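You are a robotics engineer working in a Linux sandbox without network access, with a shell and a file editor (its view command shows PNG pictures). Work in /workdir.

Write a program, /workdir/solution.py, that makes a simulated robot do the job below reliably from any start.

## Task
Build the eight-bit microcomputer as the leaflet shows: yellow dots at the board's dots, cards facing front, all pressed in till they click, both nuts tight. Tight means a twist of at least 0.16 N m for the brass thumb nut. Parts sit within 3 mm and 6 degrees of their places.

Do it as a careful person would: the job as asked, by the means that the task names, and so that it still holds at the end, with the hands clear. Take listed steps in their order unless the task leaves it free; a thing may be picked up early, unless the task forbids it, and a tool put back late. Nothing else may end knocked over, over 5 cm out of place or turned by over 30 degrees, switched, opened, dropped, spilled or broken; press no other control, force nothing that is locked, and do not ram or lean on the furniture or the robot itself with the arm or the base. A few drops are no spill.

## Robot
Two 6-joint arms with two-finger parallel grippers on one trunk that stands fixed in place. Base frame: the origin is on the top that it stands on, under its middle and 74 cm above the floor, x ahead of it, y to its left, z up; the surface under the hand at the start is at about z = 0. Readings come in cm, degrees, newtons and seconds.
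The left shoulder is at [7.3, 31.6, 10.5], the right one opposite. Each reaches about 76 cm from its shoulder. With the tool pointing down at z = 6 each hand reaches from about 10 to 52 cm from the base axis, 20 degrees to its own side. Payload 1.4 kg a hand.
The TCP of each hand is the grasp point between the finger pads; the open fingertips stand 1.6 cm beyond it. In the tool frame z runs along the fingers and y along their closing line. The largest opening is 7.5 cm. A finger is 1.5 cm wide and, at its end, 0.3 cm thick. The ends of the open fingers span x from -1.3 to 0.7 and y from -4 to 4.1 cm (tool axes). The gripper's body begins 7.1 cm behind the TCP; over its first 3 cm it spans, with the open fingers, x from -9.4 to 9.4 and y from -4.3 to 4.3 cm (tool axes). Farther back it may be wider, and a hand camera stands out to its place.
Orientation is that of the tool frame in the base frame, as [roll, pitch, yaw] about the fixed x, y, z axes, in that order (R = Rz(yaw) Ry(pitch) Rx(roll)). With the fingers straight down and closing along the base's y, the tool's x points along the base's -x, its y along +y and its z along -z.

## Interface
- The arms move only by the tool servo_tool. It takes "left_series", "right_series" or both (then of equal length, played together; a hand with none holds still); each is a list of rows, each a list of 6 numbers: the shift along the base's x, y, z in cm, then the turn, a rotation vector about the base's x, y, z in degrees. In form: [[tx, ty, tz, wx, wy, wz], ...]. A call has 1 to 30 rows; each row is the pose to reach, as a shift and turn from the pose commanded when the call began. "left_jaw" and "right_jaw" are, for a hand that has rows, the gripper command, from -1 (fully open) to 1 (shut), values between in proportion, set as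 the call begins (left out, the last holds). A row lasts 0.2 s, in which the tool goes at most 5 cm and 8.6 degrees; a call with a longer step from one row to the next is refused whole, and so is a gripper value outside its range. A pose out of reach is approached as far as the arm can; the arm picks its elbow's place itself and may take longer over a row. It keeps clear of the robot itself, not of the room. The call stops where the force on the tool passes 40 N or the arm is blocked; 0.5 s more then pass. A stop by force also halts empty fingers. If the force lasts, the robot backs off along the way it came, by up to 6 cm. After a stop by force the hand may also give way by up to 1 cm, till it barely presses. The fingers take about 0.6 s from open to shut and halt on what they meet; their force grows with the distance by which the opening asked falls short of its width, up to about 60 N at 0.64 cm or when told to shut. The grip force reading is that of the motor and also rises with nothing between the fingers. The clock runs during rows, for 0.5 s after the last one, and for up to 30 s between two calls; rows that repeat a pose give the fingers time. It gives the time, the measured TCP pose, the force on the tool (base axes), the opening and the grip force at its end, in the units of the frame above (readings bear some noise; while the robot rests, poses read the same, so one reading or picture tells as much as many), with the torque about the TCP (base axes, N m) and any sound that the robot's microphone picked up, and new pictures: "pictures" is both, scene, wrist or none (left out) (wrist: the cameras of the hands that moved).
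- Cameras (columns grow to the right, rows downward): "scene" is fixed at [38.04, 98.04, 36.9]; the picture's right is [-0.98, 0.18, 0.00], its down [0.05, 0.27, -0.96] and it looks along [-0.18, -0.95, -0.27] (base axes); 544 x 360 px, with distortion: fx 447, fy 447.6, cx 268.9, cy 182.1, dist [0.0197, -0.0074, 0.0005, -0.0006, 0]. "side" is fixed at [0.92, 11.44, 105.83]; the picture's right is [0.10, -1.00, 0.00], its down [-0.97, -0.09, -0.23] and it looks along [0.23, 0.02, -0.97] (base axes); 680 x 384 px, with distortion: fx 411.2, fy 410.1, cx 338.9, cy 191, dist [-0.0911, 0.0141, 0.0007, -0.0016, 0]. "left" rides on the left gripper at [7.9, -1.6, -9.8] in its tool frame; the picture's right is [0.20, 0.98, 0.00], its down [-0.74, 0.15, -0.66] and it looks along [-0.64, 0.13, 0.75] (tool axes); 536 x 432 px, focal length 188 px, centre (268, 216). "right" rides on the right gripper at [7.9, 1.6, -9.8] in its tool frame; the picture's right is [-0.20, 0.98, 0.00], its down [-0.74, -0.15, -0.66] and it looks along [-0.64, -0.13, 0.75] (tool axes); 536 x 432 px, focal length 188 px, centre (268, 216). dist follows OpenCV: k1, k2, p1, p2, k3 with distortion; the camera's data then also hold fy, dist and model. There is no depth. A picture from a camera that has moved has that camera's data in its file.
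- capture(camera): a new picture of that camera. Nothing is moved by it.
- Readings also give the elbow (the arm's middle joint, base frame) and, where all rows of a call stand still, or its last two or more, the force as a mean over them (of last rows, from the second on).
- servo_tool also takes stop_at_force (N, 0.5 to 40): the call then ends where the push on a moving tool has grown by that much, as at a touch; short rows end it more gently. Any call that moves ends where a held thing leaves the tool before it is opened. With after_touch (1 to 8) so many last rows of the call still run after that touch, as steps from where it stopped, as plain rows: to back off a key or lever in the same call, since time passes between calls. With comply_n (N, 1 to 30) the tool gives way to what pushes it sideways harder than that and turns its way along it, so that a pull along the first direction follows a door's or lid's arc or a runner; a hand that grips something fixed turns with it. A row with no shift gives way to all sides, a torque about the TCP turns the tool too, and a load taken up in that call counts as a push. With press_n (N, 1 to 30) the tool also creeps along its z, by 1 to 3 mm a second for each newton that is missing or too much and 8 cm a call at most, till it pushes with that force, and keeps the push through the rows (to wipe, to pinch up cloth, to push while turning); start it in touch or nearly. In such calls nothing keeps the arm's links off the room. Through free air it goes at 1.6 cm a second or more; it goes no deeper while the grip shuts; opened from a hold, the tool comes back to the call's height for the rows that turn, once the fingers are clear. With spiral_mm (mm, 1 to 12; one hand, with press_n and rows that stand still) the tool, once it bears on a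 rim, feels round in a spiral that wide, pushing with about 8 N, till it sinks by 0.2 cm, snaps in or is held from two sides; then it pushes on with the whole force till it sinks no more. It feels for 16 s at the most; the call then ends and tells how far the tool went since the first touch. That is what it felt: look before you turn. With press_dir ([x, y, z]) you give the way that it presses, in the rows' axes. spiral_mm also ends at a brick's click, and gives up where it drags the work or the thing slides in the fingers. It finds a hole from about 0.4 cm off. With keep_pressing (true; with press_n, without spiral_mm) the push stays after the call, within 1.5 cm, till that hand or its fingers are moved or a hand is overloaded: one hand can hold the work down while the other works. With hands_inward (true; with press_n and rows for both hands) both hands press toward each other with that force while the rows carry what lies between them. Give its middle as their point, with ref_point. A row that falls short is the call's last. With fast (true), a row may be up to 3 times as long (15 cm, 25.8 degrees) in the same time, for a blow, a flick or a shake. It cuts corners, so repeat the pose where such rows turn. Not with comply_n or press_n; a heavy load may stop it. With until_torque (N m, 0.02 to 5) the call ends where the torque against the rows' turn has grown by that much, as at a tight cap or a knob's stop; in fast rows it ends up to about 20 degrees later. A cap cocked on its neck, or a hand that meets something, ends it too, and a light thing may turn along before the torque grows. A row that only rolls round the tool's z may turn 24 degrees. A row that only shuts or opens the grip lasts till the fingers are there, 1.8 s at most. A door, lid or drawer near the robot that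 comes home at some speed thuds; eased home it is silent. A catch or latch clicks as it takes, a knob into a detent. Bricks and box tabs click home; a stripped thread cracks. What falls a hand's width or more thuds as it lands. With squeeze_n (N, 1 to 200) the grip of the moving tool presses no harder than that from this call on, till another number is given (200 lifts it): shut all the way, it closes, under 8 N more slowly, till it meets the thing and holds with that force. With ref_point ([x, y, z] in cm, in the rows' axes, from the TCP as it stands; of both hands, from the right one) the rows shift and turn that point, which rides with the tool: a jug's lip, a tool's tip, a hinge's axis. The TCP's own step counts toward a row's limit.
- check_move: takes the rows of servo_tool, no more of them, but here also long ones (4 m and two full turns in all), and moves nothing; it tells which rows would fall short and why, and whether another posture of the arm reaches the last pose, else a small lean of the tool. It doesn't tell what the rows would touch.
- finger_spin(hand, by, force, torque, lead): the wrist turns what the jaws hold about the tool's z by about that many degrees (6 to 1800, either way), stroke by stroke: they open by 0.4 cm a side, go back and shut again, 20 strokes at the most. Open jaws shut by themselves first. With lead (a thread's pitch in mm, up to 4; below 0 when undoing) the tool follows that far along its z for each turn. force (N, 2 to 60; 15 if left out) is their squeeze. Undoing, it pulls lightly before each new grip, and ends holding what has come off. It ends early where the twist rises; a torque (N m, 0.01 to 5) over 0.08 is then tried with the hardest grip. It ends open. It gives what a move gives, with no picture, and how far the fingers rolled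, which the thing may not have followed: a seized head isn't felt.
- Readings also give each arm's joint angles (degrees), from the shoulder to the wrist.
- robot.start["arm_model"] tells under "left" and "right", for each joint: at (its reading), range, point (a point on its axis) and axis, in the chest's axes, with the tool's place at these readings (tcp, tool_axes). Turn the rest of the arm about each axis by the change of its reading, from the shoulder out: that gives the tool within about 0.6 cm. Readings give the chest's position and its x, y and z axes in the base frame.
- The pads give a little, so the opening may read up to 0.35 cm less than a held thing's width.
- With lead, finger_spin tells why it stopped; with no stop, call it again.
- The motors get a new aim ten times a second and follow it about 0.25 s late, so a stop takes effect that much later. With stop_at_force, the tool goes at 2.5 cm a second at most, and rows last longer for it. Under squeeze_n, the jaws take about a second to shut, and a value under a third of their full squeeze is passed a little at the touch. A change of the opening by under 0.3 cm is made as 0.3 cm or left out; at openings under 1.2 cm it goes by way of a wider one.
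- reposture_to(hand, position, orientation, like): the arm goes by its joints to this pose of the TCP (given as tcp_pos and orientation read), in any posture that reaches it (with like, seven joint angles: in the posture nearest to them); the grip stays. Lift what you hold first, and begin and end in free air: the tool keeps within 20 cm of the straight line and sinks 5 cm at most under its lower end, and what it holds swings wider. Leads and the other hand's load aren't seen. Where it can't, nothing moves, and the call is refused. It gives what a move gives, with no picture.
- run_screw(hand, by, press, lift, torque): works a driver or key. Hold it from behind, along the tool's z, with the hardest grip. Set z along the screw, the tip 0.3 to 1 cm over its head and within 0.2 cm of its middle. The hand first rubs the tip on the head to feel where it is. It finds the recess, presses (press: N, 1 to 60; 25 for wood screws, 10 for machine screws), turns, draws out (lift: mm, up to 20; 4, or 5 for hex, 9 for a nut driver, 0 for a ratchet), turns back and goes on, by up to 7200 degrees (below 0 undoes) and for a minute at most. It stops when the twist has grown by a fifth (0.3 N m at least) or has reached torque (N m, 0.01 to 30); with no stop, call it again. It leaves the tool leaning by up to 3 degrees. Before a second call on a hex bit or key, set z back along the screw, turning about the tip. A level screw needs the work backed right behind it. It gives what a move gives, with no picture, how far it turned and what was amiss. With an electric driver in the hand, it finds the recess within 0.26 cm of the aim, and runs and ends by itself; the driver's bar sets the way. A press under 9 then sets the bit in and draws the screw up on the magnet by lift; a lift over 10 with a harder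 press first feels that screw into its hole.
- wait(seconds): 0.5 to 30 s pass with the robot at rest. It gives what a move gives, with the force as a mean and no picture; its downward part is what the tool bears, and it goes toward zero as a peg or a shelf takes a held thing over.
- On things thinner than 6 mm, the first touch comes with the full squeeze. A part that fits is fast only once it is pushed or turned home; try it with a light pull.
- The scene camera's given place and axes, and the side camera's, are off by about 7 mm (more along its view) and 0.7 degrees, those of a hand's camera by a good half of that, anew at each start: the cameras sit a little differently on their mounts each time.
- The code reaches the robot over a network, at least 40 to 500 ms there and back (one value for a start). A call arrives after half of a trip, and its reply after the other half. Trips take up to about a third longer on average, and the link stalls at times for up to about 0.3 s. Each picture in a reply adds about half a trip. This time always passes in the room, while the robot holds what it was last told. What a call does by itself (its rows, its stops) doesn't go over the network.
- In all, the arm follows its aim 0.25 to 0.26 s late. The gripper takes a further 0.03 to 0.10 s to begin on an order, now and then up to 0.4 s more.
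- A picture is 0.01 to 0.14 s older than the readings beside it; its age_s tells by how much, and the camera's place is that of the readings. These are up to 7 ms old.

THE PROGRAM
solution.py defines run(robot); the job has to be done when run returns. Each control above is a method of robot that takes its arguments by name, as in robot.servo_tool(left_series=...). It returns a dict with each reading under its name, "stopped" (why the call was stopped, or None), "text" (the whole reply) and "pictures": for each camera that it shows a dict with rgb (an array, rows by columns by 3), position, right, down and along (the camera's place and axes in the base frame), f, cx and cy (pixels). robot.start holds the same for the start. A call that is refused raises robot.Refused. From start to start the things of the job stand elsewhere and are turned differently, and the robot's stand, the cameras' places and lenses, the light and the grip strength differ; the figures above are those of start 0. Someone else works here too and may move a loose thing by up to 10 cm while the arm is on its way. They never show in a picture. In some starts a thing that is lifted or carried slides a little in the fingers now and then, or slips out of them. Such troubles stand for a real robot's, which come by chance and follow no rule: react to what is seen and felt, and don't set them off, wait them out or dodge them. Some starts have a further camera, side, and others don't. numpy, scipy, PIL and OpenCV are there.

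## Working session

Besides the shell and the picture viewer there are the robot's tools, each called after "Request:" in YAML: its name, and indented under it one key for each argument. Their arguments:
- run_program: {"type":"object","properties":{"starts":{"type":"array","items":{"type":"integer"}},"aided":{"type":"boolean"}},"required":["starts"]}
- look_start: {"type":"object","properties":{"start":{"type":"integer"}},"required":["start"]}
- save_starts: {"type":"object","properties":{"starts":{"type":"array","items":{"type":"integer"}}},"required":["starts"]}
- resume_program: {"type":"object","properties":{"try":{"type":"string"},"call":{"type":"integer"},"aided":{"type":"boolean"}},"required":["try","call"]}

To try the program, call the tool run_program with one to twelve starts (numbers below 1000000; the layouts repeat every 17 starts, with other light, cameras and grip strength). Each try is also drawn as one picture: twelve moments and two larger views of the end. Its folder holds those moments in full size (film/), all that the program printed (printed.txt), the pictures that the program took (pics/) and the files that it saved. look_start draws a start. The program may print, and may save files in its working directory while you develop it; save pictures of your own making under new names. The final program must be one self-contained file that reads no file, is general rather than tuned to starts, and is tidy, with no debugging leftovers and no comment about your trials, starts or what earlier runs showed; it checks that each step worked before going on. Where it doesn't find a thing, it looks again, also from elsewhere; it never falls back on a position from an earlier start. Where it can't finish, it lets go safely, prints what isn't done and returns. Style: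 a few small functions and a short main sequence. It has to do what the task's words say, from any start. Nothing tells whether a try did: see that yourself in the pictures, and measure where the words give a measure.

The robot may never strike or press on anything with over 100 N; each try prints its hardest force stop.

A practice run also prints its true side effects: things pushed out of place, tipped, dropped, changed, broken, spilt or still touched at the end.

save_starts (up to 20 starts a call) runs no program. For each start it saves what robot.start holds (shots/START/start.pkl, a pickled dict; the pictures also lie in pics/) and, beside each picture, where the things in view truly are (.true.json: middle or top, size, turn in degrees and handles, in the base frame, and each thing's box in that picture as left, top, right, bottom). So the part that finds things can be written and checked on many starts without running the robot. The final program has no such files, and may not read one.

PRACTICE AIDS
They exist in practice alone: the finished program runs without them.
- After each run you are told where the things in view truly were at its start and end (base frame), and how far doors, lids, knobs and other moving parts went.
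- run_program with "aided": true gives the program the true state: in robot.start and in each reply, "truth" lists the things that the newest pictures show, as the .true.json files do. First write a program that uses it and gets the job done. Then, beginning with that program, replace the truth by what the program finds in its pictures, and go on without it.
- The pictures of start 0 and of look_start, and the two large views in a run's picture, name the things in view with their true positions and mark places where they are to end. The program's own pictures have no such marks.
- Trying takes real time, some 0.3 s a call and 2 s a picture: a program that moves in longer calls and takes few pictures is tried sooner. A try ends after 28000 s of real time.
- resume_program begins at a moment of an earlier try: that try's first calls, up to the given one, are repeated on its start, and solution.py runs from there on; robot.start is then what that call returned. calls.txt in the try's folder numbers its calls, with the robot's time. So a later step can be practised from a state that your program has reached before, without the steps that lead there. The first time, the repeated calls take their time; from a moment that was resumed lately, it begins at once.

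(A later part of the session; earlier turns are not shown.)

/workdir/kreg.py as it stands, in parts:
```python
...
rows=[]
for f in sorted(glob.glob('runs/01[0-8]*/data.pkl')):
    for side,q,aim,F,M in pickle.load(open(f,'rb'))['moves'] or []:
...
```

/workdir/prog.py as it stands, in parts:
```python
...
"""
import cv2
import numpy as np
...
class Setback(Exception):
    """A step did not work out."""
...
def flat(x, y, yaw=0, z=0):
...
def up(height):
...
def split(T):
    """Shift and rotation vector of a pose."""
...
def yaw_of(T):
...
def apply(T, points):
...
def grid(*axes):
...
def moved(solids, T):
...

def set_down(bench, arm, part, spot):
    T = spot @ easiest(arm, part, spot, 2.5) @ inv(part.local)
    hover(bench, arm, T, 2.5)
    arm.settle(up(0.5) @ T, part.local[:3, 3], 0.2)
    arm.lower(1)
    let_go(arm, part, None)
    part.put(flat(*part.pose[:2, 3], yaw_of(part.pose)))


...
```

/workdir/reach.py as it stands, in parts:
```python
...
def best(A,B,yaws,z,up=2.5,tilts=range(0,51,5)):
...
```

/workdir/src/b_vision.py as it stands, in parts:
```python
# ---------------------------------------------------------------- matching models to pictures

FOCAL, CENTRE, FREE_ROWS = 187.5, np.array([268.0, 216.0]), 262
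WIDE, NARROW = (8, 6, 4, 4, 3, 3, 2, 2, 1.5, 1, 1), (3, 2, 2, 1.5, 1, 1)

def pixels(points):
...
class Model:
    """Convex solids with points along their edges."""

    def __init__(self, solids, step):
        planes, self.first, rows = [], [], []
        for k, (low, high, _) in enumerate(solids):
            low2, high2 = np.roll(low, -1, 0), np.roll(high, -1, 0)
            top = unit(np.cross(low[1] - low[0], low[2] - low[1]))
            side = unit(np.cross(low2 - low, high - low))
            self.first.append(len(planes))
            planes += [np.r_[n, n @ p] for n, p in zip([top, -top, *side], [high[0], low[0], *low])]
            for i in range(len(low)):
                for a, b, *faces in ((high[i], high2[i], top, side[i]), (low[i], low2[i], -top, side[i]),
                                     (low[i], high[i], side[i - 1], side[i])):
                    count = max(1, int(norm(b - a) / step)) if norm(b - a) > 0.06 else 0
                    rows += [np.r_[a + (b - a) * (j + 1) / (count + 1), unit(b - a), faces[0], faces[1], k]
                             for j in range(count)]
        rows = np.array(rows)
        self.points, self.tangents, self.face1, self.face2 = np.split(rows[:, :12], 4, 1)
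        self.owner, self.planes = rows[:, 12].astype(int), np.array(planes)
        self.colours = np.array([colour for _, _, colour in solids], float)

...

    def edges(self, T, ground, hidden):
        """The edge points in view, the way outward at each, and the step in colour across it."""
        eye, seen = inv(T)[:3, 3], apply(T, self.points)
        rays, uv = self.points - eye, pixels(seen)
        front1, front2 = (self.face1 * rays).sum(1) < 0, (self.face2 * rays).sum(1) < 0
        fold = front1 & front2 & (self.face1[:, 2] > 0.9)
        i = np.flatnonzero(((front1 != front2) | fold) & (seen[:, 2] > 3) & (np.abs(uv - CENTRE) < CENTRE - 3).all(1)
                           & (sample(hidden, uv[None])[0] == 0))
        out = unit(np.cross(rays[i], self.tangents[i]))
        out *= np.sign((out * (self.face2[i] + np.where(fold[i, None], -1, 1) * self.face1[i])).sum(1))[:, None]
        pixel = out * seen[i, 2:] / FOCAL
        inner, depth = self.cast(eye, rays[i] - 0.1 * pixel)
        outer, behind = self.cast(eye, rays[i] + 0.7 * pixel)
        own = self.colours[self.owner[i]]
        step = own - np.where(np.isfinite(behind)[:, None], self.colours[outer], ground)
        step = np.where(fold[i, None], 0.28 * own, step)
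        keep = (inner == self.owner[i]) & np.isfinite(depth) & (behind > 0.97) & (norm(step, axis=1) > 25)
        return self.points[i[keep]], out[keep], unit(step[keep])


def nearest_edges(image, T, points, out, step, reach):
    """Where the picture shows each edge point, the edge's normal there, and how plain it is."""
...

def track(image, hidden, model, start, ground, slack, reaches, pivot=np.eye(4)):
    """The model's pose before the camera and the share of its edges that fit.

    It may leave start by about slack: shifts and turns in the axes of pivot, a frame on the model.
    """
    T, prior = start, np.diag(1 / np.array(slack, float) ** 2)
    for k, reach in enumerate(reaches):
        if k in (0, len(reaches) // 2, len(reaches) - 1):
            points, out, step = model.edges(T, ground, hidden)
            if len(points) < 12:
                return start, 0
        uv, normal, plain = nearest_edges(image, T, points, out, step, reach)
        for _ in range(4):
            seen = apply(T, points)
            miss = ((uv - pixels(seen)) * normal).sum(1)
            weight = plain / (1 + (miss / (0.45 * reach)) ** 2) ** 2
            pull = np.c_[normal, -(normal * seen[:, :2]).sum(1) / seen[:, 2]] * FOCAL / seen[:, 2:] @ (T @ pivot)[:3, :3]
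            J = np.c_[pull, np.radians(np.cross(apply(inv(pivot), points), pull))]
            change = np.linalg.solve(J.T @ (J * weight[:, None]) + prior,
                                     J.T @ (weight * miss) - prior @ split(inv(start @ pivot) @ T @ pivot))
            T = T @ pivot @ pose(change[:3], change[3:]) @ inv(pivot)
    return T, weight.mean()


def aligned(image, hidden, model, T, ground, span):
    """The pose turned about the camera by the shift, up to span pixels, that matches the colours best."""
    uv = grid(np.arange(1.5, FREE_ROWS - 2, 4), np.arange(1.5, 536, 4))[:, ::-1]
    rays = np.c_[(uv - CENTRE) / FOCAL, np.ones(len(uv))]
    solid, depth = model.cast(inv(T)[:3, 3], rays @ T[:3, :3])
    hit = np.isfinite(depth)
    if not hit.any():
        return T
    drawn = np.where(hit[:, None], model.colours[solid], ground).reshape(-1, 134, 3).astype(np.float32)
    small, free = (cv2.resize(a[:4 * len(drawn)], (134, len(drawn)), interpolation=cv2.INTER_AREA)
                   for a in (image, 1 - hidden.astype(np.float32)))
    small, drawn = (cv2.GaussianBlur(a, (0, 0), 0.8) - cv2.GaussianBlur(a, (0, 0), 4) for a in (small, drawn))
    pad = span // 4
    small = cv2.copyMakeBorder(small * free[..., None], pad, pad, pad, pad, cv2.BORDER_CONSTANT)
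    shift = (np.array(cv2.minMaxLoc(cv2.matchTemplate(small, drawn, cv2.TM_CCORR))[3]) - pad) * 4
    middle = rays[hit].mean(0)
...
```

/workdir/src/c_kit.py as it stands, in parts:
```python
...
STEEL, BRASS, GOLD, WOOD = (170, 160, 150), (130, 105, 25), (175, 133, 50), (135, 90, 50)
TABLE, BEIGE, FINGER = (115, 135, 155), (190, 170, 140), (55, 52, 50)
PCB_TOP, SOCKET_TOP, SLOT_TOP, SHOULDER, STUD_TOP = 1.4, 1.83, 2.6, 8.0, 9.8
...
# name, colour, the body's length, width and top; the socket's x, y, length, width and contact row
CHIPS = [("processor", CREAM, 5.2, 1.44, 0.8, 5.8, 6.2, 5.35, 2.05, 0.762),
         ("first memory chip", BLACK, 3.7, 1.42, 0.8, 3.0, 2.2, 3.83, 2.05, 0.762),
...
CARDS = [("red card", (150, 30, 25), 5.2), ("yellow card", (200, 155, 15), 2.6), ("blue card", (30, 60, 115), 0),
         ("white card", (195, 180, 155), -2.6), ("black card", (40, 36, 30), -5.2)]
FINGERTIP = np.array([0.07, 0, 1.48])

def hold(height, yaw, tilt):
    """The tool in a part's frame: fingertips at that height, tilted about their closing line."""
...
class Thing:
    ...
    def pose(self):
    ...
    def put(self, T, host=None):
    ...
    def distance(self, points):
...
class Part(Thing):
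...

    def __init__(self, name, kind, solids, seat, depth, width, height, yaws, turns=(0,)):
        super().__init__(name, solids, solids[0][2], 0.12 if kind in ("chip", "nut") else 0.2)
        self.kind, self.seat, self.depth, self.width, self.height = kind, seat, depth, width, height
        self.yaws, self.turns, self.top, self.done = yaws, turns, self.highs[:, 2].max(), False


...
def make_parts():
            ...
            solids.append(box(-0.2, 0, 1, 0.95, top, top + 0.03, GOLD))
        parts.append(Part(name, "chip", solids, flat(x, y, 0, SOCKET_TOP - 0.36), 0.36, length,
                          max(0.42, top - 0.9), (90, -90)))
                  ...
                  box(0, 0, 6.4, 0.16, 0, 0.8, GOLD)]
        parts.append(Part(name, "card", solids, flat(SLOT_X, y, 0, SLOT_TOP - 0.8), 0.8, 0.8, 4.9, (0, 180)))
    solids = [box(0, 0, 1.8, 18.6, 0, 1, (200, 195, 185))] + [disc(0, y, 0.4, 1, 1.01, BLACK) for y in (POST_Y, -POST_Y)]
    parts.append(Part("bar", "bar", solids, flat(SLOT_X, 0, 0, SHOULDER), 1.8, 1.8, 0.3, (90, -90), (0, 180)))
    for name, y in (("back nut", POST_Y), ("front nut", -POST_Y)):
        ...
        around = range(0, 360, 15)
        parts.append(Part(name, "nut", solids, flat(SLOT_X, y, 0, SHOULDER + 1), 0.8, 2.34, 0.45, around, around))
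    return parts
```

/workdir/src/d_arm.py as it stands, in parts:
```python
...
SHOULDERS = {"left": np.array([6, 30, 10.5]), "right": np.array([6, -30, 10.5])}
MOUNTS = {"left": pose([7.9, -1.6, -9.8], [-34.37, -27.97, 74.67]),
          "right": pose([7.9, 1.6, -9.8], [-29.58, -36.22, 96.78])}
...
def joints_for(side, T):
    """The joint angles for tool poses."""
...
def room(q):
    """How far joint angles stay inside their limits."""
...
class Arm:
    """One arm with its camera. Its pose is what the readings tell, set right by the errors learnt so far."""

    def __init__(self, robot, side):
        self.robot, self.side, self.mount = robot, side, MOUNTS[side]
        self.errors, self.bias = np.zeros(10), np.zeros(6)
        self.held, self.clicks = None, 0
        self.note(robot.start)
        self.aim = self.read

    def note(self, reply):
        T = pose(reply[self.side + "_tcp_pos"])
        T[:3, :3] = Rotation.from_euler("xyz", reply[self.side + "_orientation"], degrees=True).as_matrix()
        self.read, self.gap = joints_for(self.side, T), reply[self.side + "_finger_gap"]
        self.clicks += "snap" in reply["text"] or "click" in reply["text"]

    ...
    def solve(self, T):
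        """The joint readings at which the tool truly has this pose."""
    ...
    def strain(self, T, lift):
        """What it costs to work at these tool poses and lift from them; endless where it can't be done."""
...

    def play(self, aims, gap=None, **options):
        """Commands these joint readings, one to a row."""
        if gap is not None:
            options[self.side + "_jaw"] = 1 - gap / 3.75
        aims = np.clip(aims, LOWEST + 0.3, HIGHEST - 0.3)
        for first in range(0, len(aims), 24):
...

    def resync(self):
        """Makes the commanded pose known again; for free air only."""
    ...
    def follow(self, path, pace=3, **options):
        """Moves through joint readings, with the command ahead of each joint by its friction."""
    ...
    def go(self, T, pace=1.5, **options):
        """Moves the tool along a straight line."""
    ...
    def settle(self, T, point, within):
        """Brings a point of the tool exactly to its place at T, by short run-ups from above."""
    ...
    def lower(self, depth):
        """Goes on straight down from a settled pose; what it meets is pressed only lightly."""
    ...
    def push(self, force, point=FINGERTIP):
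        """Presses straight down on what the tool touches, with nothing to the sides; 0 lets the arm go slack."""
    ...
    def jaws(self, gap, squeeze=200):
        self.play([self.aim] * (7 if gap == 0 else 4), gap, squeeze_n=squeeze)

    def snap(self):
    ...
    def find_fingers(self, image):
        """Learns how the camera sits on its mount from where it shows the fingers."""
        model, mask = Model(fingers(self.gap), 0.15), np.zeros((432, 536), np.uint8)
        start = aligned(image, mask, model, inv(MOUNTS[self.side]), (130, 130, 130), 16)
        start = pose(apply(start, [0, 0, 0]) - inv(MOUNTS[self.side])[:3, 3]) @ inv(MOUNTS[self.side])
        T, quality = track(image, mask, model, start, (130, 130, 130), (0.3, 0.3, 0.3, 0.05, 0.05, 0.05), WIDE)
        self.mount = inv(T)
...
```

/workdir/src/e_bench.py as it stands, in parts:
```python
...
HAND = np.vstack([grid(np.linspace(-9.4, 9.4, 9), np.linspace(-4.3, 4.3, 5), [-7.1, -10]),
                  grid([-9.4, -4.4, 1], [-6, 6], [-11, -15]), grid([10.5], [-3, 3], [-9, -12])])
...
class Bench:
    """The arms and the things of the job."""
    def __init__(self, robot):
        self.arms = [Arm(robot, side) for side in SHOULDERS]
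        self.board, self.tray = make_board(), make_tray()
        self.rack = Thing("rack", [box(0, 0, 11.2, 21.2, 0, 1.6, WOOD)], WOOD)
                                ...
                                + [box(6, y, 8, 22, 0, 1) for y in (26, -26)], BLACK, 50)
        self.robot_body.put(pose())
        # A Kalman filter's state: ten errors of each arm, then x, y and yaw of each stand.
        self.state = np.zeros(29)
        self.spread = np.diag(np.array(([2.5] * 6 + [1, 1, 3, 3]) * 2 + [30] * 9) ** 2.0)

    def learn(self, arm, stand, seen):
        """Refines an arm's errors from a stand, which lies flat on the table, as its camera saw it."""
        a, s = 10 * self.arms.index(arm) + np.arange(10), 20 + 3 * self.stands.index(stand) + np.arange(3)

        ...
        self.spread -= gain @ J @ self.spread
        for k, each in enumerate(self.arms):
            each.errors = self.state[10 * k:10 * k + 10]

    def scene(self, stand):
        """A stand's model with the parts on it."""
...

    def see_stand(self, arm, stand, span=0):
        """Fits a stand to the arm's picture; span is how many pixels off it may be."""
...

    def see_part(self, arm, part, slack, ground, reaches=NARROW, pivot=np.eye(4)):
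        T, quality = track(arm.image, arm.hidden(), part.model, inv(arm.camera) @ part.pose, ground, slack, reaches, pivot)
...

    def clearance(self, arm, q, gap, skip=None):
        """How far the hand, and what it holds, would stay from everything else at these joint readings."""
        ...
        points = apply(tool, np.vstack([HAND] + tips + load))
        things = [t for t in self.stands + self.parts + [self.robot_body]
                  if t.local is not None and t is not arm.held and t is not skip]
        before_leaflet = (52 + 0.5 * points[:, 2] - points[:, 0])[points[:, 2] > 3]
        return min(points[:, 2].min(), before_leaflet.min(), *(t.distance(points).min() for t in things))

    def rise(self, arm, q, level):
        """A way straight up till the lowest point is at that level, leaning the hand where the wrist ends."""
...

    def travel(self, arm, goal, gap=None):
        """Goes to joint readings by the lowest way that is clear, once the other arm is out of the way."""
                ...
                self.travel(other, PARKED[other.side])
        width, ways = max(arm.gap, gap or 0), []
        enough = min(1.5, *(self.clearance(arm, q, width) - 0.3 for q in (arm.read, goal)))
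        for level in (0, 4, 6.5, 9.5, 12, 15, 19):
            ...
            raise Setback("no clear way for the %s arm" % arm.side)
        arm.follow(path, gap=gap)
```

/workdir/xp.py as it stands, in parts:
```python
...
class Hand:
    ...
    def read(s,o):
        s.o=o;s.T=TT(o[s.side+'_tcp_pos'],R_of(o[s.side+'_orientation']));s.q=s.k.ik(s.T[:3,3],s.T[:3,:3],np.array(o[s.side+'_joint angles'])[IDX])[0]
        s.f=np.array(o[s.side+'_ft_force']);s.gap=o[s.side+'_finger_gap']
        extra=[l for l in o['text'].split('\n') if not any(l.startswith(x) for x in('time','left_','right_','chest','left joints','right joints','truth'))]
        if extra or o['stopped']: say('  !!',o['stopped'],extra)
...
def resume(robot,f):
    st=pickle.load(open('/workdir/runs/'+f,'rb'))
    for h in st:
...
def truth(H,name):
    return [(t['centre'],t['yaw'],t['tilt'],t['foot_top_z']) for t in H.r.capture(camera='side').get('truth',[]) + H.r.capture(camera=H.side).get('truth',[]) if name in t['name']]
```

View /workdir/v/m.png

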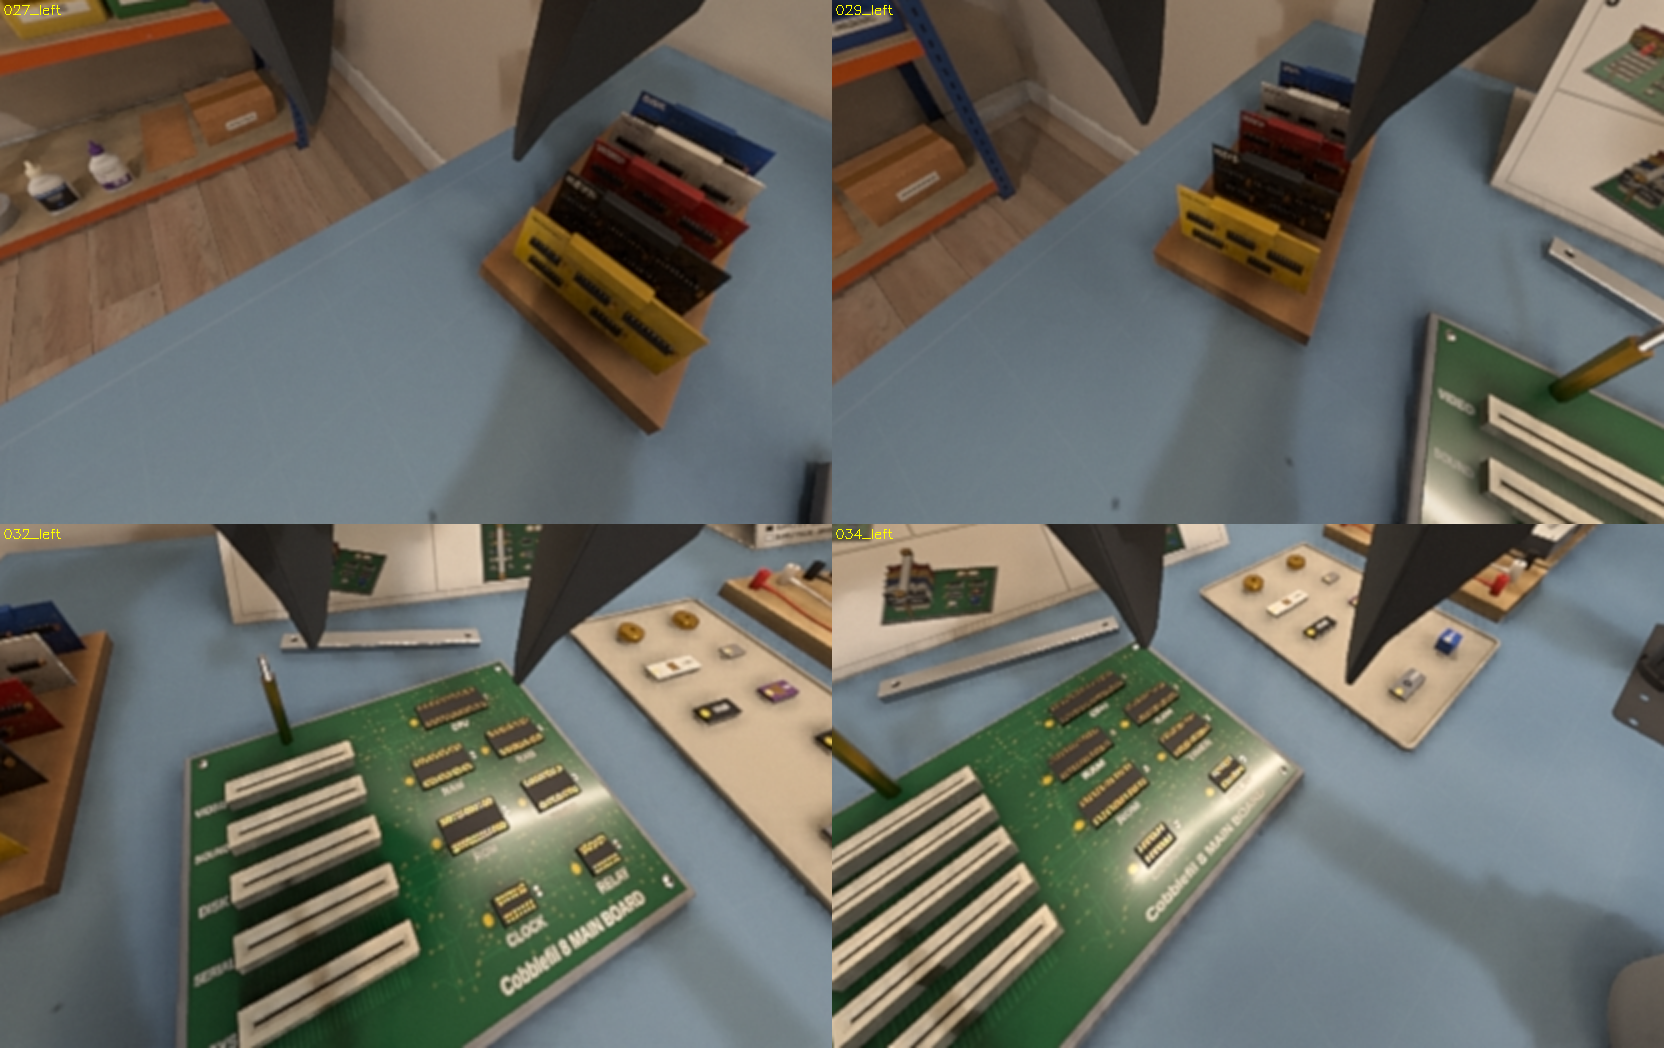

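```bash
cd /workdir && python - <<'EOF'
import re
def sub(f,a,b,n=1):
    s=open(f).read();assert a in s,(f,a);open(f,'w').write(s.replace(a,b) if n==0 else s.replace(a,b,n))
V='src/b_vision.py'
sub(V,'''    """Convex solids with points along their edges."""

    def __init__(self, solids, step):
        planes, self.first, rows = [], [], []
        for k, (low, high, _) in enumerate(solids):''','''    """Convex solids with points along their edges, among other solids that hide them or lie behind."""

    def __init__(self, solids, step, others=()):
        planes, self.first, rows, self.own = [], [], [], len(solids)
        solids = [*solids, *others]
        for k, (low, high, _) in enumerate(solids):''')
sub(V,"for i in range(len(low)):","for i in range(len(low) if k < self.own else 0):")
sub(V,"def edges(self, T, ground, hidden):","def edges(self, T, hidden):")
sub(V,"self.colours[outer], ground)","self.colours[outer], TABLE)")
sub(V,"def track(image, hidden, model, start, ground, slack,","def track(image, hidden, model, start, slack,")
sub(V,"model.edges(T, ground, hidden)","model.edges(T, hidden)")
sub(V,"def aligned(image, hidden, model, T, ground, span):","def aligned(image, hidden, model, T, span):")
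sub(V,"model.colours[solid], ground)","model.colours[solid], TABLE)")
sub(V,"hit = np.isfinite(depth)\n","hit = np.isfinite(depth) & (solid < model.own)\n")
sub(V,"WIDE, NARROW =","TABLE = (115, 135, 155)\nWIDE, NARROW =")
K='src/c_kit.py'
sub(K,"TABLE, BEIGE, FINGER = (115, 135, 155), (190","BEIGE, FINGER = (190")
A='src/d_arm.py'
sub(A,"inv(MOUNTS[self.side]), (130, 130, 130), 16)","inv(MOUNTS[self.side]), 16)")
sub(A,"start, (130, 130, 130), (0.3","start, (0.3")
sub(A,'''                self.aim = self.read
                raise''','''                self.aim = self.read
                if "until_torque" in options and "torque" in reply["stopped"]:
                    return
                raise''')
sub(A,'''    def __init__(self, robot, side):
        self.robot, self.side, self.mount = robot, side, MOUNTS[side]
        self.errors, self.bias = np.zeros(10), np.zeros(6)''','''    def __init__(self, robot, side, errors):
        self.robot, self.side, self.mount = robot, side, MOUNTS[side]
        self.errors, self.bias = errors, np.zeros(6)''')
sub(A,'''        self.clicks +=''','''        self.twist = reply[self.side + "_wrist_torque"][2]
        self.clicks +=''')
sub(A,'''    def play(self, aims, gap=None, **options):
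        """Commands these joint readings, one to a row."""
        if gap is not None:
            options[self.side + "_jaw"] = 1 - gap / 3.75
''','''    def play(self, aims, **options):
        """Commands these joint readings, one to a row."""
''')
sub(A,"gap, squeeze_n=squeeze)",'squeeze_n=squeeze, **{self.side + "_jaw": 1 - min(gap, 7.5) / 3.75})')
B='src/e_bench.py'
sub(B,'''        self.arms = [Arm(robot, side) for side in SHOULDERS]
''','''        # A Kalman filter's state: ten errors of each arm, then x, y and yaw of each stand.
        self.state = np.zeros(29)
        self.spread = np.diag(np.array(([2.5] * 6 + [1, 1, 3, 3]) * 2 + [30] * 9) ** 2.0)
        self.arms = [Arm(robot, side, self.state[10 * k:10 * k + 10]) for k, side in enumerate(SHOULDERS)]
''')
sub(B,'''        self.robot_body.put(pose())
        # A Kalman filter's state: ten errors of each arm, then x, y and yaw of each stand.
        self.state = np.zeros(29)
        self.spread = np.diag(np.array(([2.5] * 6 + [1, 1, 3, 3]) * 2 + [30] * 9) ** 2.0)
''','''        self.robot_body.put(pose())
''')
sub(B,"10 * self.arms.index(arm) +",'10 * (arm.side == "right") +')
sub(B,'''        for k, each in enumerate(self.arms):
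            each.errors = self.state[10 * k:10 * k + 10]
''','')
s=open(B).read()
i=s.index("    def scene(self");j=s.index("    def clearance(")
s=s[:i]+'''    def known(self):
        return [thing for thing in self.stands + self.parts if thing.local is not None]

    def scene(self, thing):
        """The model of a thing with the parts on it, among the other things."""
        own, others = list(thing.solids), []
        for other in self.known():
            if other.host is thing:
                own += moved(other.solids, other.local)
            elif other is not thing and norm(other.pose[:3, 3] - thing.pose[:3, 3]) < 22:
                others += moved(other.solids, inv(thing.pose) @ other.pose)
        return Model(own, thing.step, others)

    def see_stand(self, arm, stand, span=0):
        """Fits a stand to the arm's picture; span is how many pixels off it may be."""
        model, T = self.scene(stand), inv(arm.camera) @ stand.pose
        hidden = arm.hidden(moved(arm.held.solids, arm.held.local) if arm.held else [])
        if span:
            T = aligned(arm.image, hidden, model, T, span)
        slack = np.array([0.4, 0.4, 0.3, 0.7, 0.7, 1]) * (4 if span else 1)
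        T, quality = track(arm.image, hidden, model, T, slack, WIDE if span else WIDE[3:], inv(stand.pose) @ pose(arm.pose[:3, 3]))
        if quality > 0.25:
            if span:
                self.learn(arm, stand, T)
            stand.put(arm.camera @ T)
        return quality > 0.25

    def see_part(self, arm, part, slack, reaches=NARROW, pivot=np.eye(4)):
        T, quality = track(arm.image, arm.hidden(), self.scene(part), inv(arm.camera) @ part.pose, slack, reaches, pivot)
        if quality > 0.15:
            part.put(arm.camera @ T, part.host)
        return quality > 0.15

'''+s[j:]
s=s.replace('''        things = [t for t in self.stands + self.parts + [self.robot_body]
                  if t.local is not None and t is not arm.held and t is not skip]
''','''        things = [thing for thing in self.known() + [self.robot_body] if thing not in (arm.held, skip)]
''').replace("return min(points[:, 2].min(), before","return min(points[:, 2].min(), points[:len(HAND), 2].min() - 3, before")
s=s.replace("def travel(self, arm, goal, gap=None):","def travel(self, arm, goal):").replace("width, ways = max(arm.gap, gap or 0), []\n        enough","ways = []\n        enough").replace("self.clearance(arm, q, width)","self.clearance(arm, q, arm.gap)").replace("arm.follow(path, gap=gap)","arm.follow(path)")
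open(B,'w').write(s)
EOF
cat > src/g_skills.py <<'EOF'
# ---------------------------------------------------------------- picking and placing

TILTS = [tilt for tilt in range(-45, 46, 5) if tilt]
HAND_OVER = 25


def tilt_cost(tilt):
    return abs(tilt) * (0.5 + abs(tilt) / 40)


def fits(bench, arm, part, T, grasp):
    """Whether the open hand is clear of everything else with the part at T."""
    return bench.clearance(arm, arm.solve(up(0.3) @ T @ grasp), part.width + 1.2, part) > 0.1


def free_spots(bench, part):
    """Poses on the table, between the arms, where a part may be set down."""
    others = [thing for thing in bench.known() + [bench.robot_body] if thing is not part]
    spots = []
    for x, y, yaw in grid(np.arange(14, 45, 3), np.arange(-15, 28, 3), range(0, 1 if part.kind == "nut" else 360, 30)):
        T = flat(x, y, yaw)
        outline = apply(T, part.model.points[::9] * [1, 1, 0] + [0, 0, 0.5])
        if min(thing.distance(outline).min() for thing in others) > 2.5:
            spots.append(T)
    return np.array(spots).reshape(-1, 4, 4)


def plan(bench, part):
    """The arm and grasp for a part, and where it goes: None for its seat, or a spot to take it anew."""
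    spins = np.array([flat(0, 0, turn) for turn in part.turns])
    seats = bench.board.pose @ part.seat @ spins
    holds = [(arm, hold(part.height, yaw, tilt), tilt_cost(tilt)) for arm in bench.arms for yaw in part.yaws for tilt in TILTS]

    def ease(arm, grasp, places, lift):
        strains = arm.strain(places @ grasp, lift)
        return next((strains[k] for k in np.argsort(strains)[:4]
                     if strains[k] < np.inf and fits(bench, arm, part, places[k], grasp)), np.inf)

    takes = [cost + ease(arm, grasp, part.pose[None], 2.5) for arm, grasp, cost in holds]
    gives = [ease(arm, grasp, seats, part.depth + 1.5) for arm, grasp, _ in holds]
    options = [(take + give, arm, grasp, None) for (arm, grasp, _), take, give in zip(holds, takes, gives)]
    if min(option[0] for option in options) > HAND_OVER and part.kind != "card":
        spots = free_spots(bench, part)
        at = [np.min([arm.strain(spots @ spin @ grasp, 2.5) for spin in spins[::2]], 0) for arm, grasp, _ in holds]
        onward = np.min([cost + give + there for (_, _, cost), give, there in zip(holds, gives, at)], 0)
        onward += 0.1 * norm(spots[:, :2, 3] - part.pose[:2, 3], axis=1)
        for (arm, grasp, _), take, there in zip(holds, takes, at):
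            options += [(HAND_OVER + take + (there + onward)[k], arm, grasp, spots[k]) for k in np.argsort(there + onward)[:3]]
    for cost, arm, grasp, spot in sorted((o for o in options if o[0] < np.inf), key=lambda option: option[0]):
        if spot is None or fits(bench, arm, part, spot, grasp):
            return arm, grasp, spot
    raise Setback("no arm can bring the %s to its place" % part.name)


def easiest(bench, arm, part, T, lift):
    """Of the ways in which the held part may lie at T, the one that suits the arm best."""
    spins = np.array([flat(0, 0, turn) for turn in part.turns])
    tools = T @ spins @ inv(part.local)
    cramped = [bench.clearance(arm, arm.solve(up(lift) @ tool), arm.gap) < 0.3 for tool in tools]
    return spins[np.argmin(arm.strain(tools, lift) + 0.05 * np.abs(joints_for(arm.side, tools)[:, 5]) + 99 * np.array(cramped))]


def look_at(bench, arm, part, span=0):
    """Takes a picture and fits a part that is at rest, after the stand that it is on."""
    arm.snap()
    if part.host and not bench.see_stand(arm, part.host, span):
        raise Setback("the %s is not where it was" % part.host.name)
    slack = (0.2, 0.1, 0.03, 1, 0.2, 0.5) if part.kind == "card" else (1, 1, 0.03 if part.host else 0.2, 0.3, 0.3, 4)
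    if part.kind == "nut":
        slack = slack[:5] + (0.01,)
    if not bench.see_part(arm, part, slack, WIDE if span and not part.host else NARROW) and part.kind != "card":
        raise Setback("the %s is not where it was" % part.name)


def look_at_board(bench, arm, span=0):
    """Takes a picture and fits the board and the held part, which can only slide and turn between the pads."""
    arm.snap()
    if not bench.see_stand(arm, bench.board, span):
        raise Setback("the board is not where it was")
    if arm.held:
        bench.see_part(arm, arm.held, (0.2, 0.003, 0.03, 0.03, 1, 0.03), NARROW, inv(arm.held.local) @ pose(FINGERTIP))


def hover(bench, arm, T, height):
    foot = (T @ arm.held.local)[2, 3] if arm.held else apply(T, FINGERTIP)[2]
    bench.travel(arm, bench.rise(arm, arm.solve(T), foot + height)[-1])


def pick(bench, arm, part, grasp):
    hover(bench, arm, part.pose @ grasp, 4)
    arm.jaws(part.width + 1.8)
    look_at(bench, arm, part, 24)
    arm.go(up(1.6) @ part.pose @ grasp)
    look_at(bench, arm, part)
    for _ in range(3):
        arm.settle(part.pose @ grasp, FINGERTIP, 0.07)
        look_at(bench, arm, part)
        off = split(inv(part.pose @ grasp @ pose(FINGERTIP)) @ arm.pose @ pose(FINGERTIP))
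        if norm(off[:3]) < 0.15:
            break
    arm.push(0)
    arm.jaws(0, 30 if part.kind == "chip" else 60)
    if abs(arm.gap - part.width) > 0.3:
        raise Setback("the fingers missed the %s" % part.name)
    off *= [1, 0, 1, 0, 1, 0]
    part.put(arm.pose @ inv(grasp @ pose(FINGERTIP) @ pose(off[:3], off[3:]) @ pose(-FINGERTIP)), arm)
    arm.held = part
    arm.go(up(1.5) @ arm.pose, 1)


def let_go(arm, host):
    part = arm.held
    arm.push(0)
    arm.jaws(part.width + 1.2)
    part.put(part.pose, host)
    arm.held = None
    arm.go(up(part.top - part.height + 0.8) @ arm.pose, 1)


def set_down(bench, arm, spot):
    part = arm.held
    T = spot @ easiest(bench, arm, part, spot, 2.5) @ inv(part.local)
    hover(bench, arm, T, 2.5)
    arm.settle(up(0.5) @ T, part.local[:3, 3], 0.2)
    arm.lower(1)
    let_go(arm, None)
    part.put(flat(*part.pose[:2, 3], yaw_of(part.pose)))


def fetch(bench, part):
    """Gets a part into a hand that can fit it, by way of the table if need be."""
    for _ in range(3):
        arm, grasp, spot = plan(bench, part)
        pick(bench, arm, part, grasp)
        if spot is None:
            return
        set_down(bench, arm, spot)
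    raise Setback("the %s can't be handed over" % part.name)


# ---------------------------------------------------------------- fitting

def insert(bench, arm, part):
    """Steers the held part over its seat and lowers it till it has entered."""
    seat = part.seat @ easiest(bench, arm, part, bench.board.pose @ part.seat, part.depth + 1.5)

    def tool(height, aside=(0, 0)):
        return bench.board.pose @ pose([*aside, part.depth + height]) @ seat @ inv(part.local)

    def miss():
        return (inv(bench.board.pose) @ part.pose)[:3, 3] - seat[:3, 3] - [0, 0, part.depth]

    hover(bench, arm, tool(0), 2.5)
    look_at_board(bench, arm, 24)
    for aside in ((0, 0), (0, 0), (0, 0.17), (0, -0.17), (0.17, 0), (-0.17, 0)):
        arm.go(tool(1, aside), 1)
        look_at_board(bench, arm)
        for _ in range(4):
            arm.settle(tool(0.3, aside), part.local[:3, 3], 0.05)
            look_at_board(bench, arm)
            if norm(miss()[:2] - aside) < 0.09:
                break
        arm.lower(miss()[2] + part.entry + 0.35)
        look_at_board(bench, arm)
        if miss()[2] < -0.5 * part.entry and norm(miss()[:2]) < 0.3:
            return seat
        arm.push(0)
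        arm.go(up(0.8 - min(miss()[2], 0)) @ arm.pose, 1)
    raise Setback("the %s does not enter" % part.name)


def press_home(arm, point):
    """Presses harder and harder till it clicks."""
    clicks = arm.clicks
    for force in (4, 10, 16, 22, 28):
        arm.push(force, point)
        if arm.clicks > clicks:
            break
    arm.push(0)
    return arm.clicks > clicks


def press_chip(bench, arm, part):
    """Presses on the chip's middle with the lower corners of the fingertips."""
    corner = min(([x, 0, FINGERTIP[2]] for x in (-0.56, 0.71)), key=lambda point: apply(arm.pose, point)[2])
    arm.jaws(min(1.2, part.width / 2))
    for _ in range(3):
        look_at_board(bench, arm)
        above = apply(bench.board.pose @ part.seat, [0, 0, part.top + 0.45])
        T = pose(above - apply(arm.pose, corner)) @ arm.pose
        if norm(T[:3, 3] - arm.pose[:3, 3]) < 0.15:
            break
        arm.settle(T, corner, 0.08)
    arm.lower(0.7)
    clicked = press_home(arm, corner)
    arm.go(up(1.5) @ arm.pose, 1)
    if not clicked:
        raise Setback("the %s did not click" % part.name)


def strokes(bench, part):
    """The arm, and the tool poses in the board's frame, for the longest clockwise stroke on a nut."""
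    options = []
    for arm in bench.arms:
        for tilt in range(-35, 36, 5):
            tools = np.array([part.seat @ hold(0.5, -yaw, tilt) for yaw in range(0, 720, 6)])
            free = room(joints_for(arm.side, bench.board.pose @ up(0.5) @ tools) - arm.errors[:6]) > 5
            for run in np.split(np.arange(len(free)), np.flatnonzero(~free)):
                if len(run) > 6:
                    options.append((min(len(run), 38) * 0.9 ** (abs(tilt) / 5), arm, tools[run[1:38]]))
    for _, arm, tools in sorted(options, key=lambda option: -option[0]):
        if all(bench.clearance(arm, arm.solve(bench.board.pose @ T), 3.6, part) > 0 for T in tools[::3]):
            return arm, tools
    raise Setback("no arm can turn the %s" % part.name)


def tighten(bench, part):
    """Runs a nut down stroke by stroke, till the wrist feels well over the twist that is asked."""
    arm, tools = strokes(bench, part)
    hover(bench, arm, bench.board.pose @ tools[0], 2)
    arm.jaws(3.6)
    look_at_board(bench, arm, 24)
    for _ in range(4000 // (6 * len(tools)) + 3):
        arm.settle(bench.board.pose @ tools[0], FINGERTIP, 0.1)
        look_at_board(bench, arm)
        path = [arm.solve(bench.board.pose @ T) for T in tools]
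        arm.follow(path[:1])
        arm.jaws(0, 50)
        if abs(arm.gap - part.width) > 0.3:
            raise Setback("the %s is not on its stud" % part.name)
        arm.follow(path[1:], until_torque=0.25)
        reached = np.argmin(norm(np.array(path) - arm.read, axis=1))
        while reached < len(path) - 1 and arm.twist < TIGHT:
            reached += 1
            arm.follow([path[reached]])
        tight = arm.twist >= TIGHT
        arm.push(0)
        arm.jaws(3.6)
        if tight:
            return arm.go(up(1.8) @ arm.pose, 1)
        arm.follow(path[reached::-1])
    raise Setback("the %s does not get tight" % part.name)


def fit(bench, part):
    if part.host not in bench.arms:
        fetch(bench, part)
    arm = part.host
    seat = insert(bench, arm, part)
    if part.kind == "card" and not press_home(arm, part.local[:3, 3]):
        raise Setback("the %s did not click" % part.name)
    let_go(arm, bench.board)
    part.local = seat
    if part.kind == "chip":
        press_chip(bench, arm, part)
    if part.kind == "nut":
        tighten(bench, part)
    part.done = True


EOF
rm src/f_skills.py
python - <<'EOF'
def sub(f,a,b):
    s=open(f).read();assert a in s,(f,a);open(f,'w').write(s.replace(a,b,1))
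K='/workdir/src/c_kit.py'
sub(K,"FINGERTIP = ",'''# How far the mouth of its seat lies above a part's place, and how far the part sinks into it unpressed.
DEPTHS = {"chip": (0.36, 0.27), "card": (0.8, 0.3), "bar": (1.8, 1.8), "nut": (0.8, 0.3)}
TIGHT = 0.42
FINGERTIP = ''')
sub(K,"kind, solids, seat, depth, width","kind, solids, seat, width")
sub(K,"self.kind, self.seat, self.depth, self.width, self.height = kind, seat, depth, width, height","self.kind, self.seat, self.width, self.height, (self.depth, self.entry) = kind, seat, width, height, DEPTHS[kind]")
sub(K,"SOCKET_TOP - 0.36), 0.36, length,","SOCKET_TOP - 0.36), length,")
sub(K,"SLOT_TOP - 0.8), 0.8, 0.8,","SLOT_TOP - 0.8), 0.8,")
sub(K,"SHOULDER), 1.8, 1.8,","SHOULDER), 1.8,")
sub(K,"SHOULDER + 1), 0.8, 2.34","SHOULDER + 1), 2.34")
EOF
cat > src/f_survey.py <<'EOF'
# ---------------------------------------------------------------- finding things

def look_from(bench, arm, swing, radius, height):
    """Takes a picture from above the table; the result is the arm as it stood then."""
    T = flat(*SHOULDERS[arm.side][:2], swing) @ pose([radius, 0, height], [0, 170, 0])
    bench.travel(arm, arm.solve(T))
    arm.snap()
    return copy(arm)


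def look_around(bench, arm):
    outward = 1 if arm.side == "left" else -1
    return [look_from(bench, arm, outward * swing, 27, 17) for swing in (-70, -35, 0, 35)]


EOF
sed -i 's/^import cv2/from copy import copy\n\nimport cv2/' src/a_geo.py
./build.sh; python -c "import prog"
cat > dev.py <<'EOF'
import sys,pickle,time,os,traceback,zlib
sys.path.insert(0,'/workdir')
import prog
from prog import *
np.set_printoptions(precision=2,suppress=True,linewidth=200)
LOG=open('log.txt','w');ROBOT=[None];N=[0];LAST={};T0=time.time()
def now(): return getattr(ROBOT[0],'_n',1)-1+N[0]
def say(*a): print('[%s]'%now(),*[str(x).replace('np.float64','') for x in a],file=LOG,flush=True)
def wrap(cls,name):
    def deco(f):
        old=getattr(cls,name)
        setattr(cls,name,lambda *a,**k:f(old,*a,**k));return f
    return deco
@wrap(Arm,'note')
def _(old,s,o):
    old(s,o);ROBOT[0]=s.robot;s.F=np.array(o[s.side+'_ft_force']);s.M=np.array(o[s.side+'_wrist_torque']);s.t=o['time'];s.ff=o[s.side+'_finger_force']
    extra=[l for l in o['text'].split('\n') if not any(l.startswith(x) for x in('time','left_','right_','chest','left joints','right joints','truth','stops so','stopped'))]
    if (extra or o['stopped']) and o is not s.robot.start: say('  !!',o['stopped'],extra)
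Arm.__getstate__=lambda s:{k:v for k,v in s.__dict__.items() if k not in('robot','image')}
Arm.__copy__=lambda s:(lambda c:(c.__dict__.update(s.__dict__),c)[1])(Arm.__new__(Arm))
@wrap(Arm,'snap')
def _(old,s):
    o=s.robot.capture(camera=s.side);s.image=o['pictures'][s.side]['rgb'].astype(np.float32);s.n=now();s.truth=o.get('truth')
    LAST.setdefault('snaps',[]).append(dict(n=s.n,side=s.side,read=s.read,gap=s.gap,mount=s.mount,errors=s.errors.copy(),truth=s.truth,held=s.held and (s.held.name,s.held.local)))
def draw(image,hidden,model,T,z=2,crop=(0,0,536,262)):
    im=cv2.resize(np.ascontiguousarray(image.astype(np.uint8)[...,::-1]),None,fx=z,fy=z,interpolation=cv2.INTER_CUBIC)
    pts,out,step=model.edges(T,hidden)
    if len(pts):
        uv,n,w=nearest_edges(image,T,pts,out,step,1);r=((uv-pixels(apply(T,pts)))*n).sum(1);w=w/(1+(r/.45)**2)**2
        for p,k in zip((pixels(apply(T,pts))+.5)*z-.5,w): cv2.circle(im,tuple(int(round(a*16)) for a in p),10,(255,255,0) if k>.3 else (0,0,255),-1,cv2.LINE_AA,4)
    return im[crop[1]*z:crop[3]*z,crop[0]*z:crop[2]*z][::-1,::-1]
@wrap(prog,'track')
def _(old,image,hidden,model,start,*a):
    T,q=old(image,hidden,model,start,*a);LAST['track']=(image,hidden,model,T);LAST['q']=q;return T,q
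def dump(tag,z=2,crop=(0,0,536,262)):
    cv2.imwrite('%04d_%s.jpg'%(now(),tag.replace(' ','_')),draw(*LAST['track'],z=z,crop=crop),[1,88])
def keep(arm,thing): LAST.setdefault('fits',[]).append(dict(n=arm.n,side=arm.side,name=thing.name,T=LAST['track'][3],q=LAST['q'],on={p.name:p.local for p in BENCH[0].parts if p.host is thing},host=getattr(thing.host,'name',None) or getattr(thing.host,'side',None)))
BENCH=[None]
@wrap(Bench,'see_stand')
def _(old,s,arm,stand,*a,**k):
    BENCH[0]=s;P=stand.pose;r=old(s,arm,stand,*a,**k);say('   see',stand.name,a,'q %.2f'%LAST['q'],split(inv(P)@stand.pose));dump(stand.name);keep(arm,stand);return r
@wrap(Bench,'see_part')
def _(old,s,arm,part,*a,**k):
    BENCH[0]=s;P=part.pose;r=old(s,arm,part,*a,**k);ex=''
    if arm.held is part:
        ex='rel %s'%split(inv(s.board.pose@part.seat)@part.pose)
        if arm.truth:
            B=[t for t in arm.truth if 'main' in t['name']];C=[t for t in arm.truth if norm(np.array(t['centre'][:2])-part.pose[:2,3])<2.5 and 'main' not in t['name'] and part.name.split()[-1] in t['name']]
            if B and C: S=flat(*B[0]['centre'][:2],B[0]['yaw'])@part.seat;ex+=' true %s tilt %s'%(apply(inv(S),[*C[0]['centre'][:2],C[0]['foot_top_z'][0]]),C[0]['tilt'])
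    say('   see',part.name,'q %.2f'%LAST['q'],split(inv(P)@part.pose),ex);dump(part.name,3,(130,40,410,240));keep(arm,part);return r
@wrap(Arm,'settle')
def _(old,s,T,point,*a,**k):
    n=now();r=old(s,T,point,*a,**k);say('   settle',now()-n,apply(s.pose,point)-apply(T,point),split(inv(T)@s.pose)[3:],'bias',s.bias);return r
@wrap(Arm,'push')
def _(old,s,F,*a):
    P=s.pose;r=old(s,F,*a)
    if F: say('   push',F,s.F,apply(s.pose,FINGERTIP)-apply(P,FINGERTIP))
@wrap(Arm,'jaws')
def _(old,s,gap,*a):
    old(s,gap,*a)
    if gap==0: say('   grip',s.gap,s.ff)
@wrap(Arm,'follow')
def _(old,s,path,*a,**k):
    old(s,path,*a,**k)
    if k or (len(path)==1 and s.gap<2.5 and not s.held): say('   turn',s.twist,s.aim-s.read,s.gap)
@wrap(prog,'plan')
def _(old,b,part):
    t=time.time();r=old(b,part);g=r[1];say(' plan',part.name,r[0].side,'tilt %.0f'%np.degrees(np.arccos(-g[2,2])),r[0].solve(part.pose@g),None if r[2] is None else split(r[2]),'%.1fs'%(time.time()-t));return r
@wrap(prog,'strokes')
def _(old,b,part):
    r=old(b,part);say(' strokes',r[0].side,len(r[1])*6,'tilt %.0f'%np.degrees(np.arccos(-r[1][0][2,2])));return r
for name in('insert','press_chip','tighten','set_down','pick'):
    wrap(prog,name)(lambda old,*a,name=name:(say(' '+name),old(*a))[1])
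@wrap(prog,'fit')
def _(old,b,part):
    save(b);say('FIT',part.name,'real %.0f cpu %.0f'%(time.time()-T0,time.process_time()))
    try: return old(b,part)
    except Setback as e: say('SETBACK',e);raise
def save(b,name='state'): open('%s_%d.pkl'%(name,now()),'wb').write(zlib.compress(pickle.dumps(b)))
def finish():
    pickle.dump({k:LAST.get(k) for k in('snaps','fits')},open('data.pkl','wb'));say('END real %.0f cpu %.0f'%(time.time()-T0,time.process_time()))
def load(f):
    b=pickle.loads(zlib.decompress(open('/workdir/runs/'+f,'rb').read()))
    for k,a in enumerate(b.arms): a.errors=b.state[10*k:10*k+10]
    return b
def resume(robot,f):
    b=load(f);N[0]=int(f[:-4].split('_')[-1])
    for a in b.arms: a.robot=robot;a.note(robot.start)
    return b
LAY=pickle.load(open('/workdir/layouts.pkl','rb'))
def layout(robot):
    B=[t for t in robot.start['truth'] if 'main' in t['name']][0]
    return min(range(17),key=lambda k:norm(np.array([t for t in LAY[k] if 'main' in t['name']][0]['centre'])-B['centre']))
def cheat(b,lay):
    L=LAY[lay]
    g=lambda n:[flat(*t['centre'][:2],t['yaw'],t['foot_top_z'][0]) for t in L if n in t['name']]
    b.board.put(g('main')[0]);b.tray.put(g('processor')[0]@flat(3.09,-4.77,0,-.4));b.rack.put(g('red c')[0]@flat(0,.12,0,-.8))
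    src=[g('processor')[0],*g('memory'),g('window')[0],g('timer')[0],g('clock')[0],g('relay')[0]]+[g(c[0].split()[0]+' c')[0]@pose([0,.12,0],[2.3,0,0]) for c in CARDS]+g('bar')+g('nut')
    for p,T in zip(b.parts,src): p.put(T,dict(chip=b.tray,nut=b.tray,card=b.rack,bar=None)[p.kind])
EOF
cat > solution.py <<'EOF'
import sys; sys.path.insert(0,'/workdir')
from dev import *
def run(robot):
  try:
    b=Bench(robot);BENCH[0]=b
    for a in b.arms: a.resync();a.follow(b.rise(a,a.read,15.5))
    V={a:look_around(b,a) for a in b.arms[::-1]}
    for a in b.arms:
        q=a.find_fingers(np.mean([v.image for v in V[a]],0));say('mount',a.side,'%.2f'%q,split(a.mount@inv(MOUNTS[a.side])));dump('fingers'+a.side)
        for v in V[a]: v.mount=a.mount
    cheat(b,layout(robot))
    for st,span in((b.board,40),(b.tray,24),(b.rack,24)):
        for a in b.arms:
            for v in V[a]:
                uv=pixels(apply(inv(v.camera)@st.pose,[0,0,1]))
                if 90<uv[0]<446 and 25<uv[1]<200: b.see_stand(v,st,span)
    say('errors',b.state)
    for p in b.parts:
        try: prog.fit(b,p)
        except Setback as e: print(p.name,e);break
  except Exception: say(traceback.format_exc());print('crash')
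  finally: finish()
EOF
cat > plantest.py <<'EOF'
import os;os.chdir('/tmp')
from dev import *
class R:
    start={s+k:v for s,y in(('left',30),('right',-30)) for k,v in(('_tcp_pos',[35,y,12]),('_orientation',[180,0,180]),('_finger_gap',7.5),('_wrist_torque',[0,0,0]),('_ft_force',[0,0,0]),('_finger_force',0))}|dict(text='',time=0,stopped=None)
for lay in map(int,sys.argv[1:]):
    b=Bench(R());cheat(b,lay);out=[];t0=time.time()
    for p in b.parts:
        s=''
        try:
            for _ in range(3):
                a,g,spot=prog.plan(b,p);s+='%s%.0f'%(a.side[0],np.degrees(np.arccos(-g[2,2])))
                if spot is None: break
                p.put(spot);s+='>'
        except Setback: s+='FAIL'
        p.put(b.board.pose@p.seat,b.board)
        if p.kind=='nut':
            try: a,t=prog.strokes(b,p);s+='(%s%.0f:%d)'%(a.side[0],np.degrees(np.arccos(-t[0][2,2])),6*len(t))
            except Setback: s+='(FAIL)'
        out.append(s)
    print(lay,' '.join(out[:7]),'|',' '.join(out[7:12]),'|',' '.join(out[12:]),'%.0fs'%(time.time()-t0),flush=True)
EOF
(PYTHONPATH=/workdir python plantest.py 0 1 2 3 4 5 6 7 8 > /tmp/p1 2>&1 &  PYTHONPATH=/workdir python plantest.py 9 10 11 12 13 14 15 16 > /tmp/p2 2>&1; wait); cat /tmp/p1 /tmp/p2
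```

```text
Traceback (most recent call last):
  File "/workdir/plantest.py", line 2, in <module>
    from dev import *
  File "/workdir/dev.py", line 3, in <module>
    import prog
  File "/workdir/prog.py", line 9, in <module>
    import cv2
ModuleNotFoundError: No module named 'cv2'
Traceback (most recent call last):
  File "/workdir/plantest.py", line 2, in <module>
    from dev import *
  File "/workdir/dev.py", line 3, in <module>
    import prog
  File "/workdir/prog.py", line 9, in <module>
    import cv2
ModuleNotFoundError: No module named 'cv2'
```

```bash
cd /workdir && export OMP_NUM_THREADS=1 OPENBLAS_NUM_THREADS=1; (python plantest.py 0 1 2 3 4 5 6 7 8 > /tmp/p1 2>&1 &  python plantest.py 9 10 11 12 13 14 15 16 > /tmp/p2 2>&1; wait); cat /tmp/p1 /tmp/p2
```

```text
0 l5 l15 l5 l5 r10 r15 r5 | l5 l5 l5 l5 l5 | l5 l15(l5:186) l5(l0:222) 7s
1 r5 r5 r5 r5 r5 r5 r5 | l5 l10 l5 l5 l5 | l5 r20(l5:222) r10(l0:222) 8s
2 l10 l15 l5 l5 r5 r15 r5 | l5 l5 l5 l5 l5 | l5 l25(l5:222) l10(l0:222) 9s
3 r25 r10 r20 r5 r10 r5 r5 | l5 l5 l5 l5 l5 | l5 r20(l0:222) r5(r0:222) 9s
4 l15 l20 l5 l5 r5 r10 r5 | l5 l5 l5 l5 l5 | l5 r5>l5(l0:222) l10(l0:222) 12s
5 r5 r5 l5 l5 r5 r5 l5 | l5 l5 l5 l5 l5 | l5 l25(l0:222) l5(l0:216) 13s
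6 l5 l25 l5 l5 l25 l15 r5>l5 | l5 l5 l5 l5 l5 | l5 r15(l0:222) l5(l0:222) 14s
7 l5 l5 l5 l5 l5 l15 l5 | FAIL FAIL l15 l15 l15 | l5 l5(l0:222) l5(l0:222) 11s
8 r10 r10 r5 r5 r5 r5 r5 | l5 l5 l5 l5 l5 | l5 r5>l5(l0:222) r25(l0:222) 15s
9 r5 r5 r5 r5 r5 r5 r5 | l10 l5 l5 l5 l5 | l10 r20(l15:144) r5(l0:222) 7s
10 l15 r25 l5 l5 r5 r10 r5 | l5 l15 l5 l5 l5 | l5 r5>l5(l5:222) l10(l0:222) 12s
11 l5 l5 l5 l5 l5 l5 l5 | l5 l5 l5 l5 l5 | l5 l5(l5:222) l5(l0:222) 7s
12 r5 r5 r5 r10 r5 r5 r10 | l15 l10 l10 l5 l5 | l15 r20(l20:126) r5(r0:222) 7s
13 r5 r5 r5 r5 r5 r5 r5 | l15 l15 l10 l5 l5 | l15 r20(r25:126) r5(r0:222) 7s
14 r5>l5 r5>l5 r5>l5 r5>l5 r5>l5 r5>l5 r5>l5 | l10 l10 l15 l15 l15 | l5>r10 r5(r0:222) r15(r20:138) 21s
15 l5 l5 l5 l10 l5 r5 l5 | l5 l5 l5 l5 l5 | l5 l15(l0:222) l5(l0:222) 11s
16 r5 r5 r5 r25>r5 r5 r5 r20 | l5 l5 l5 l5 l5 | l5 r5(l0:222) r5(r0:222) 14s
```

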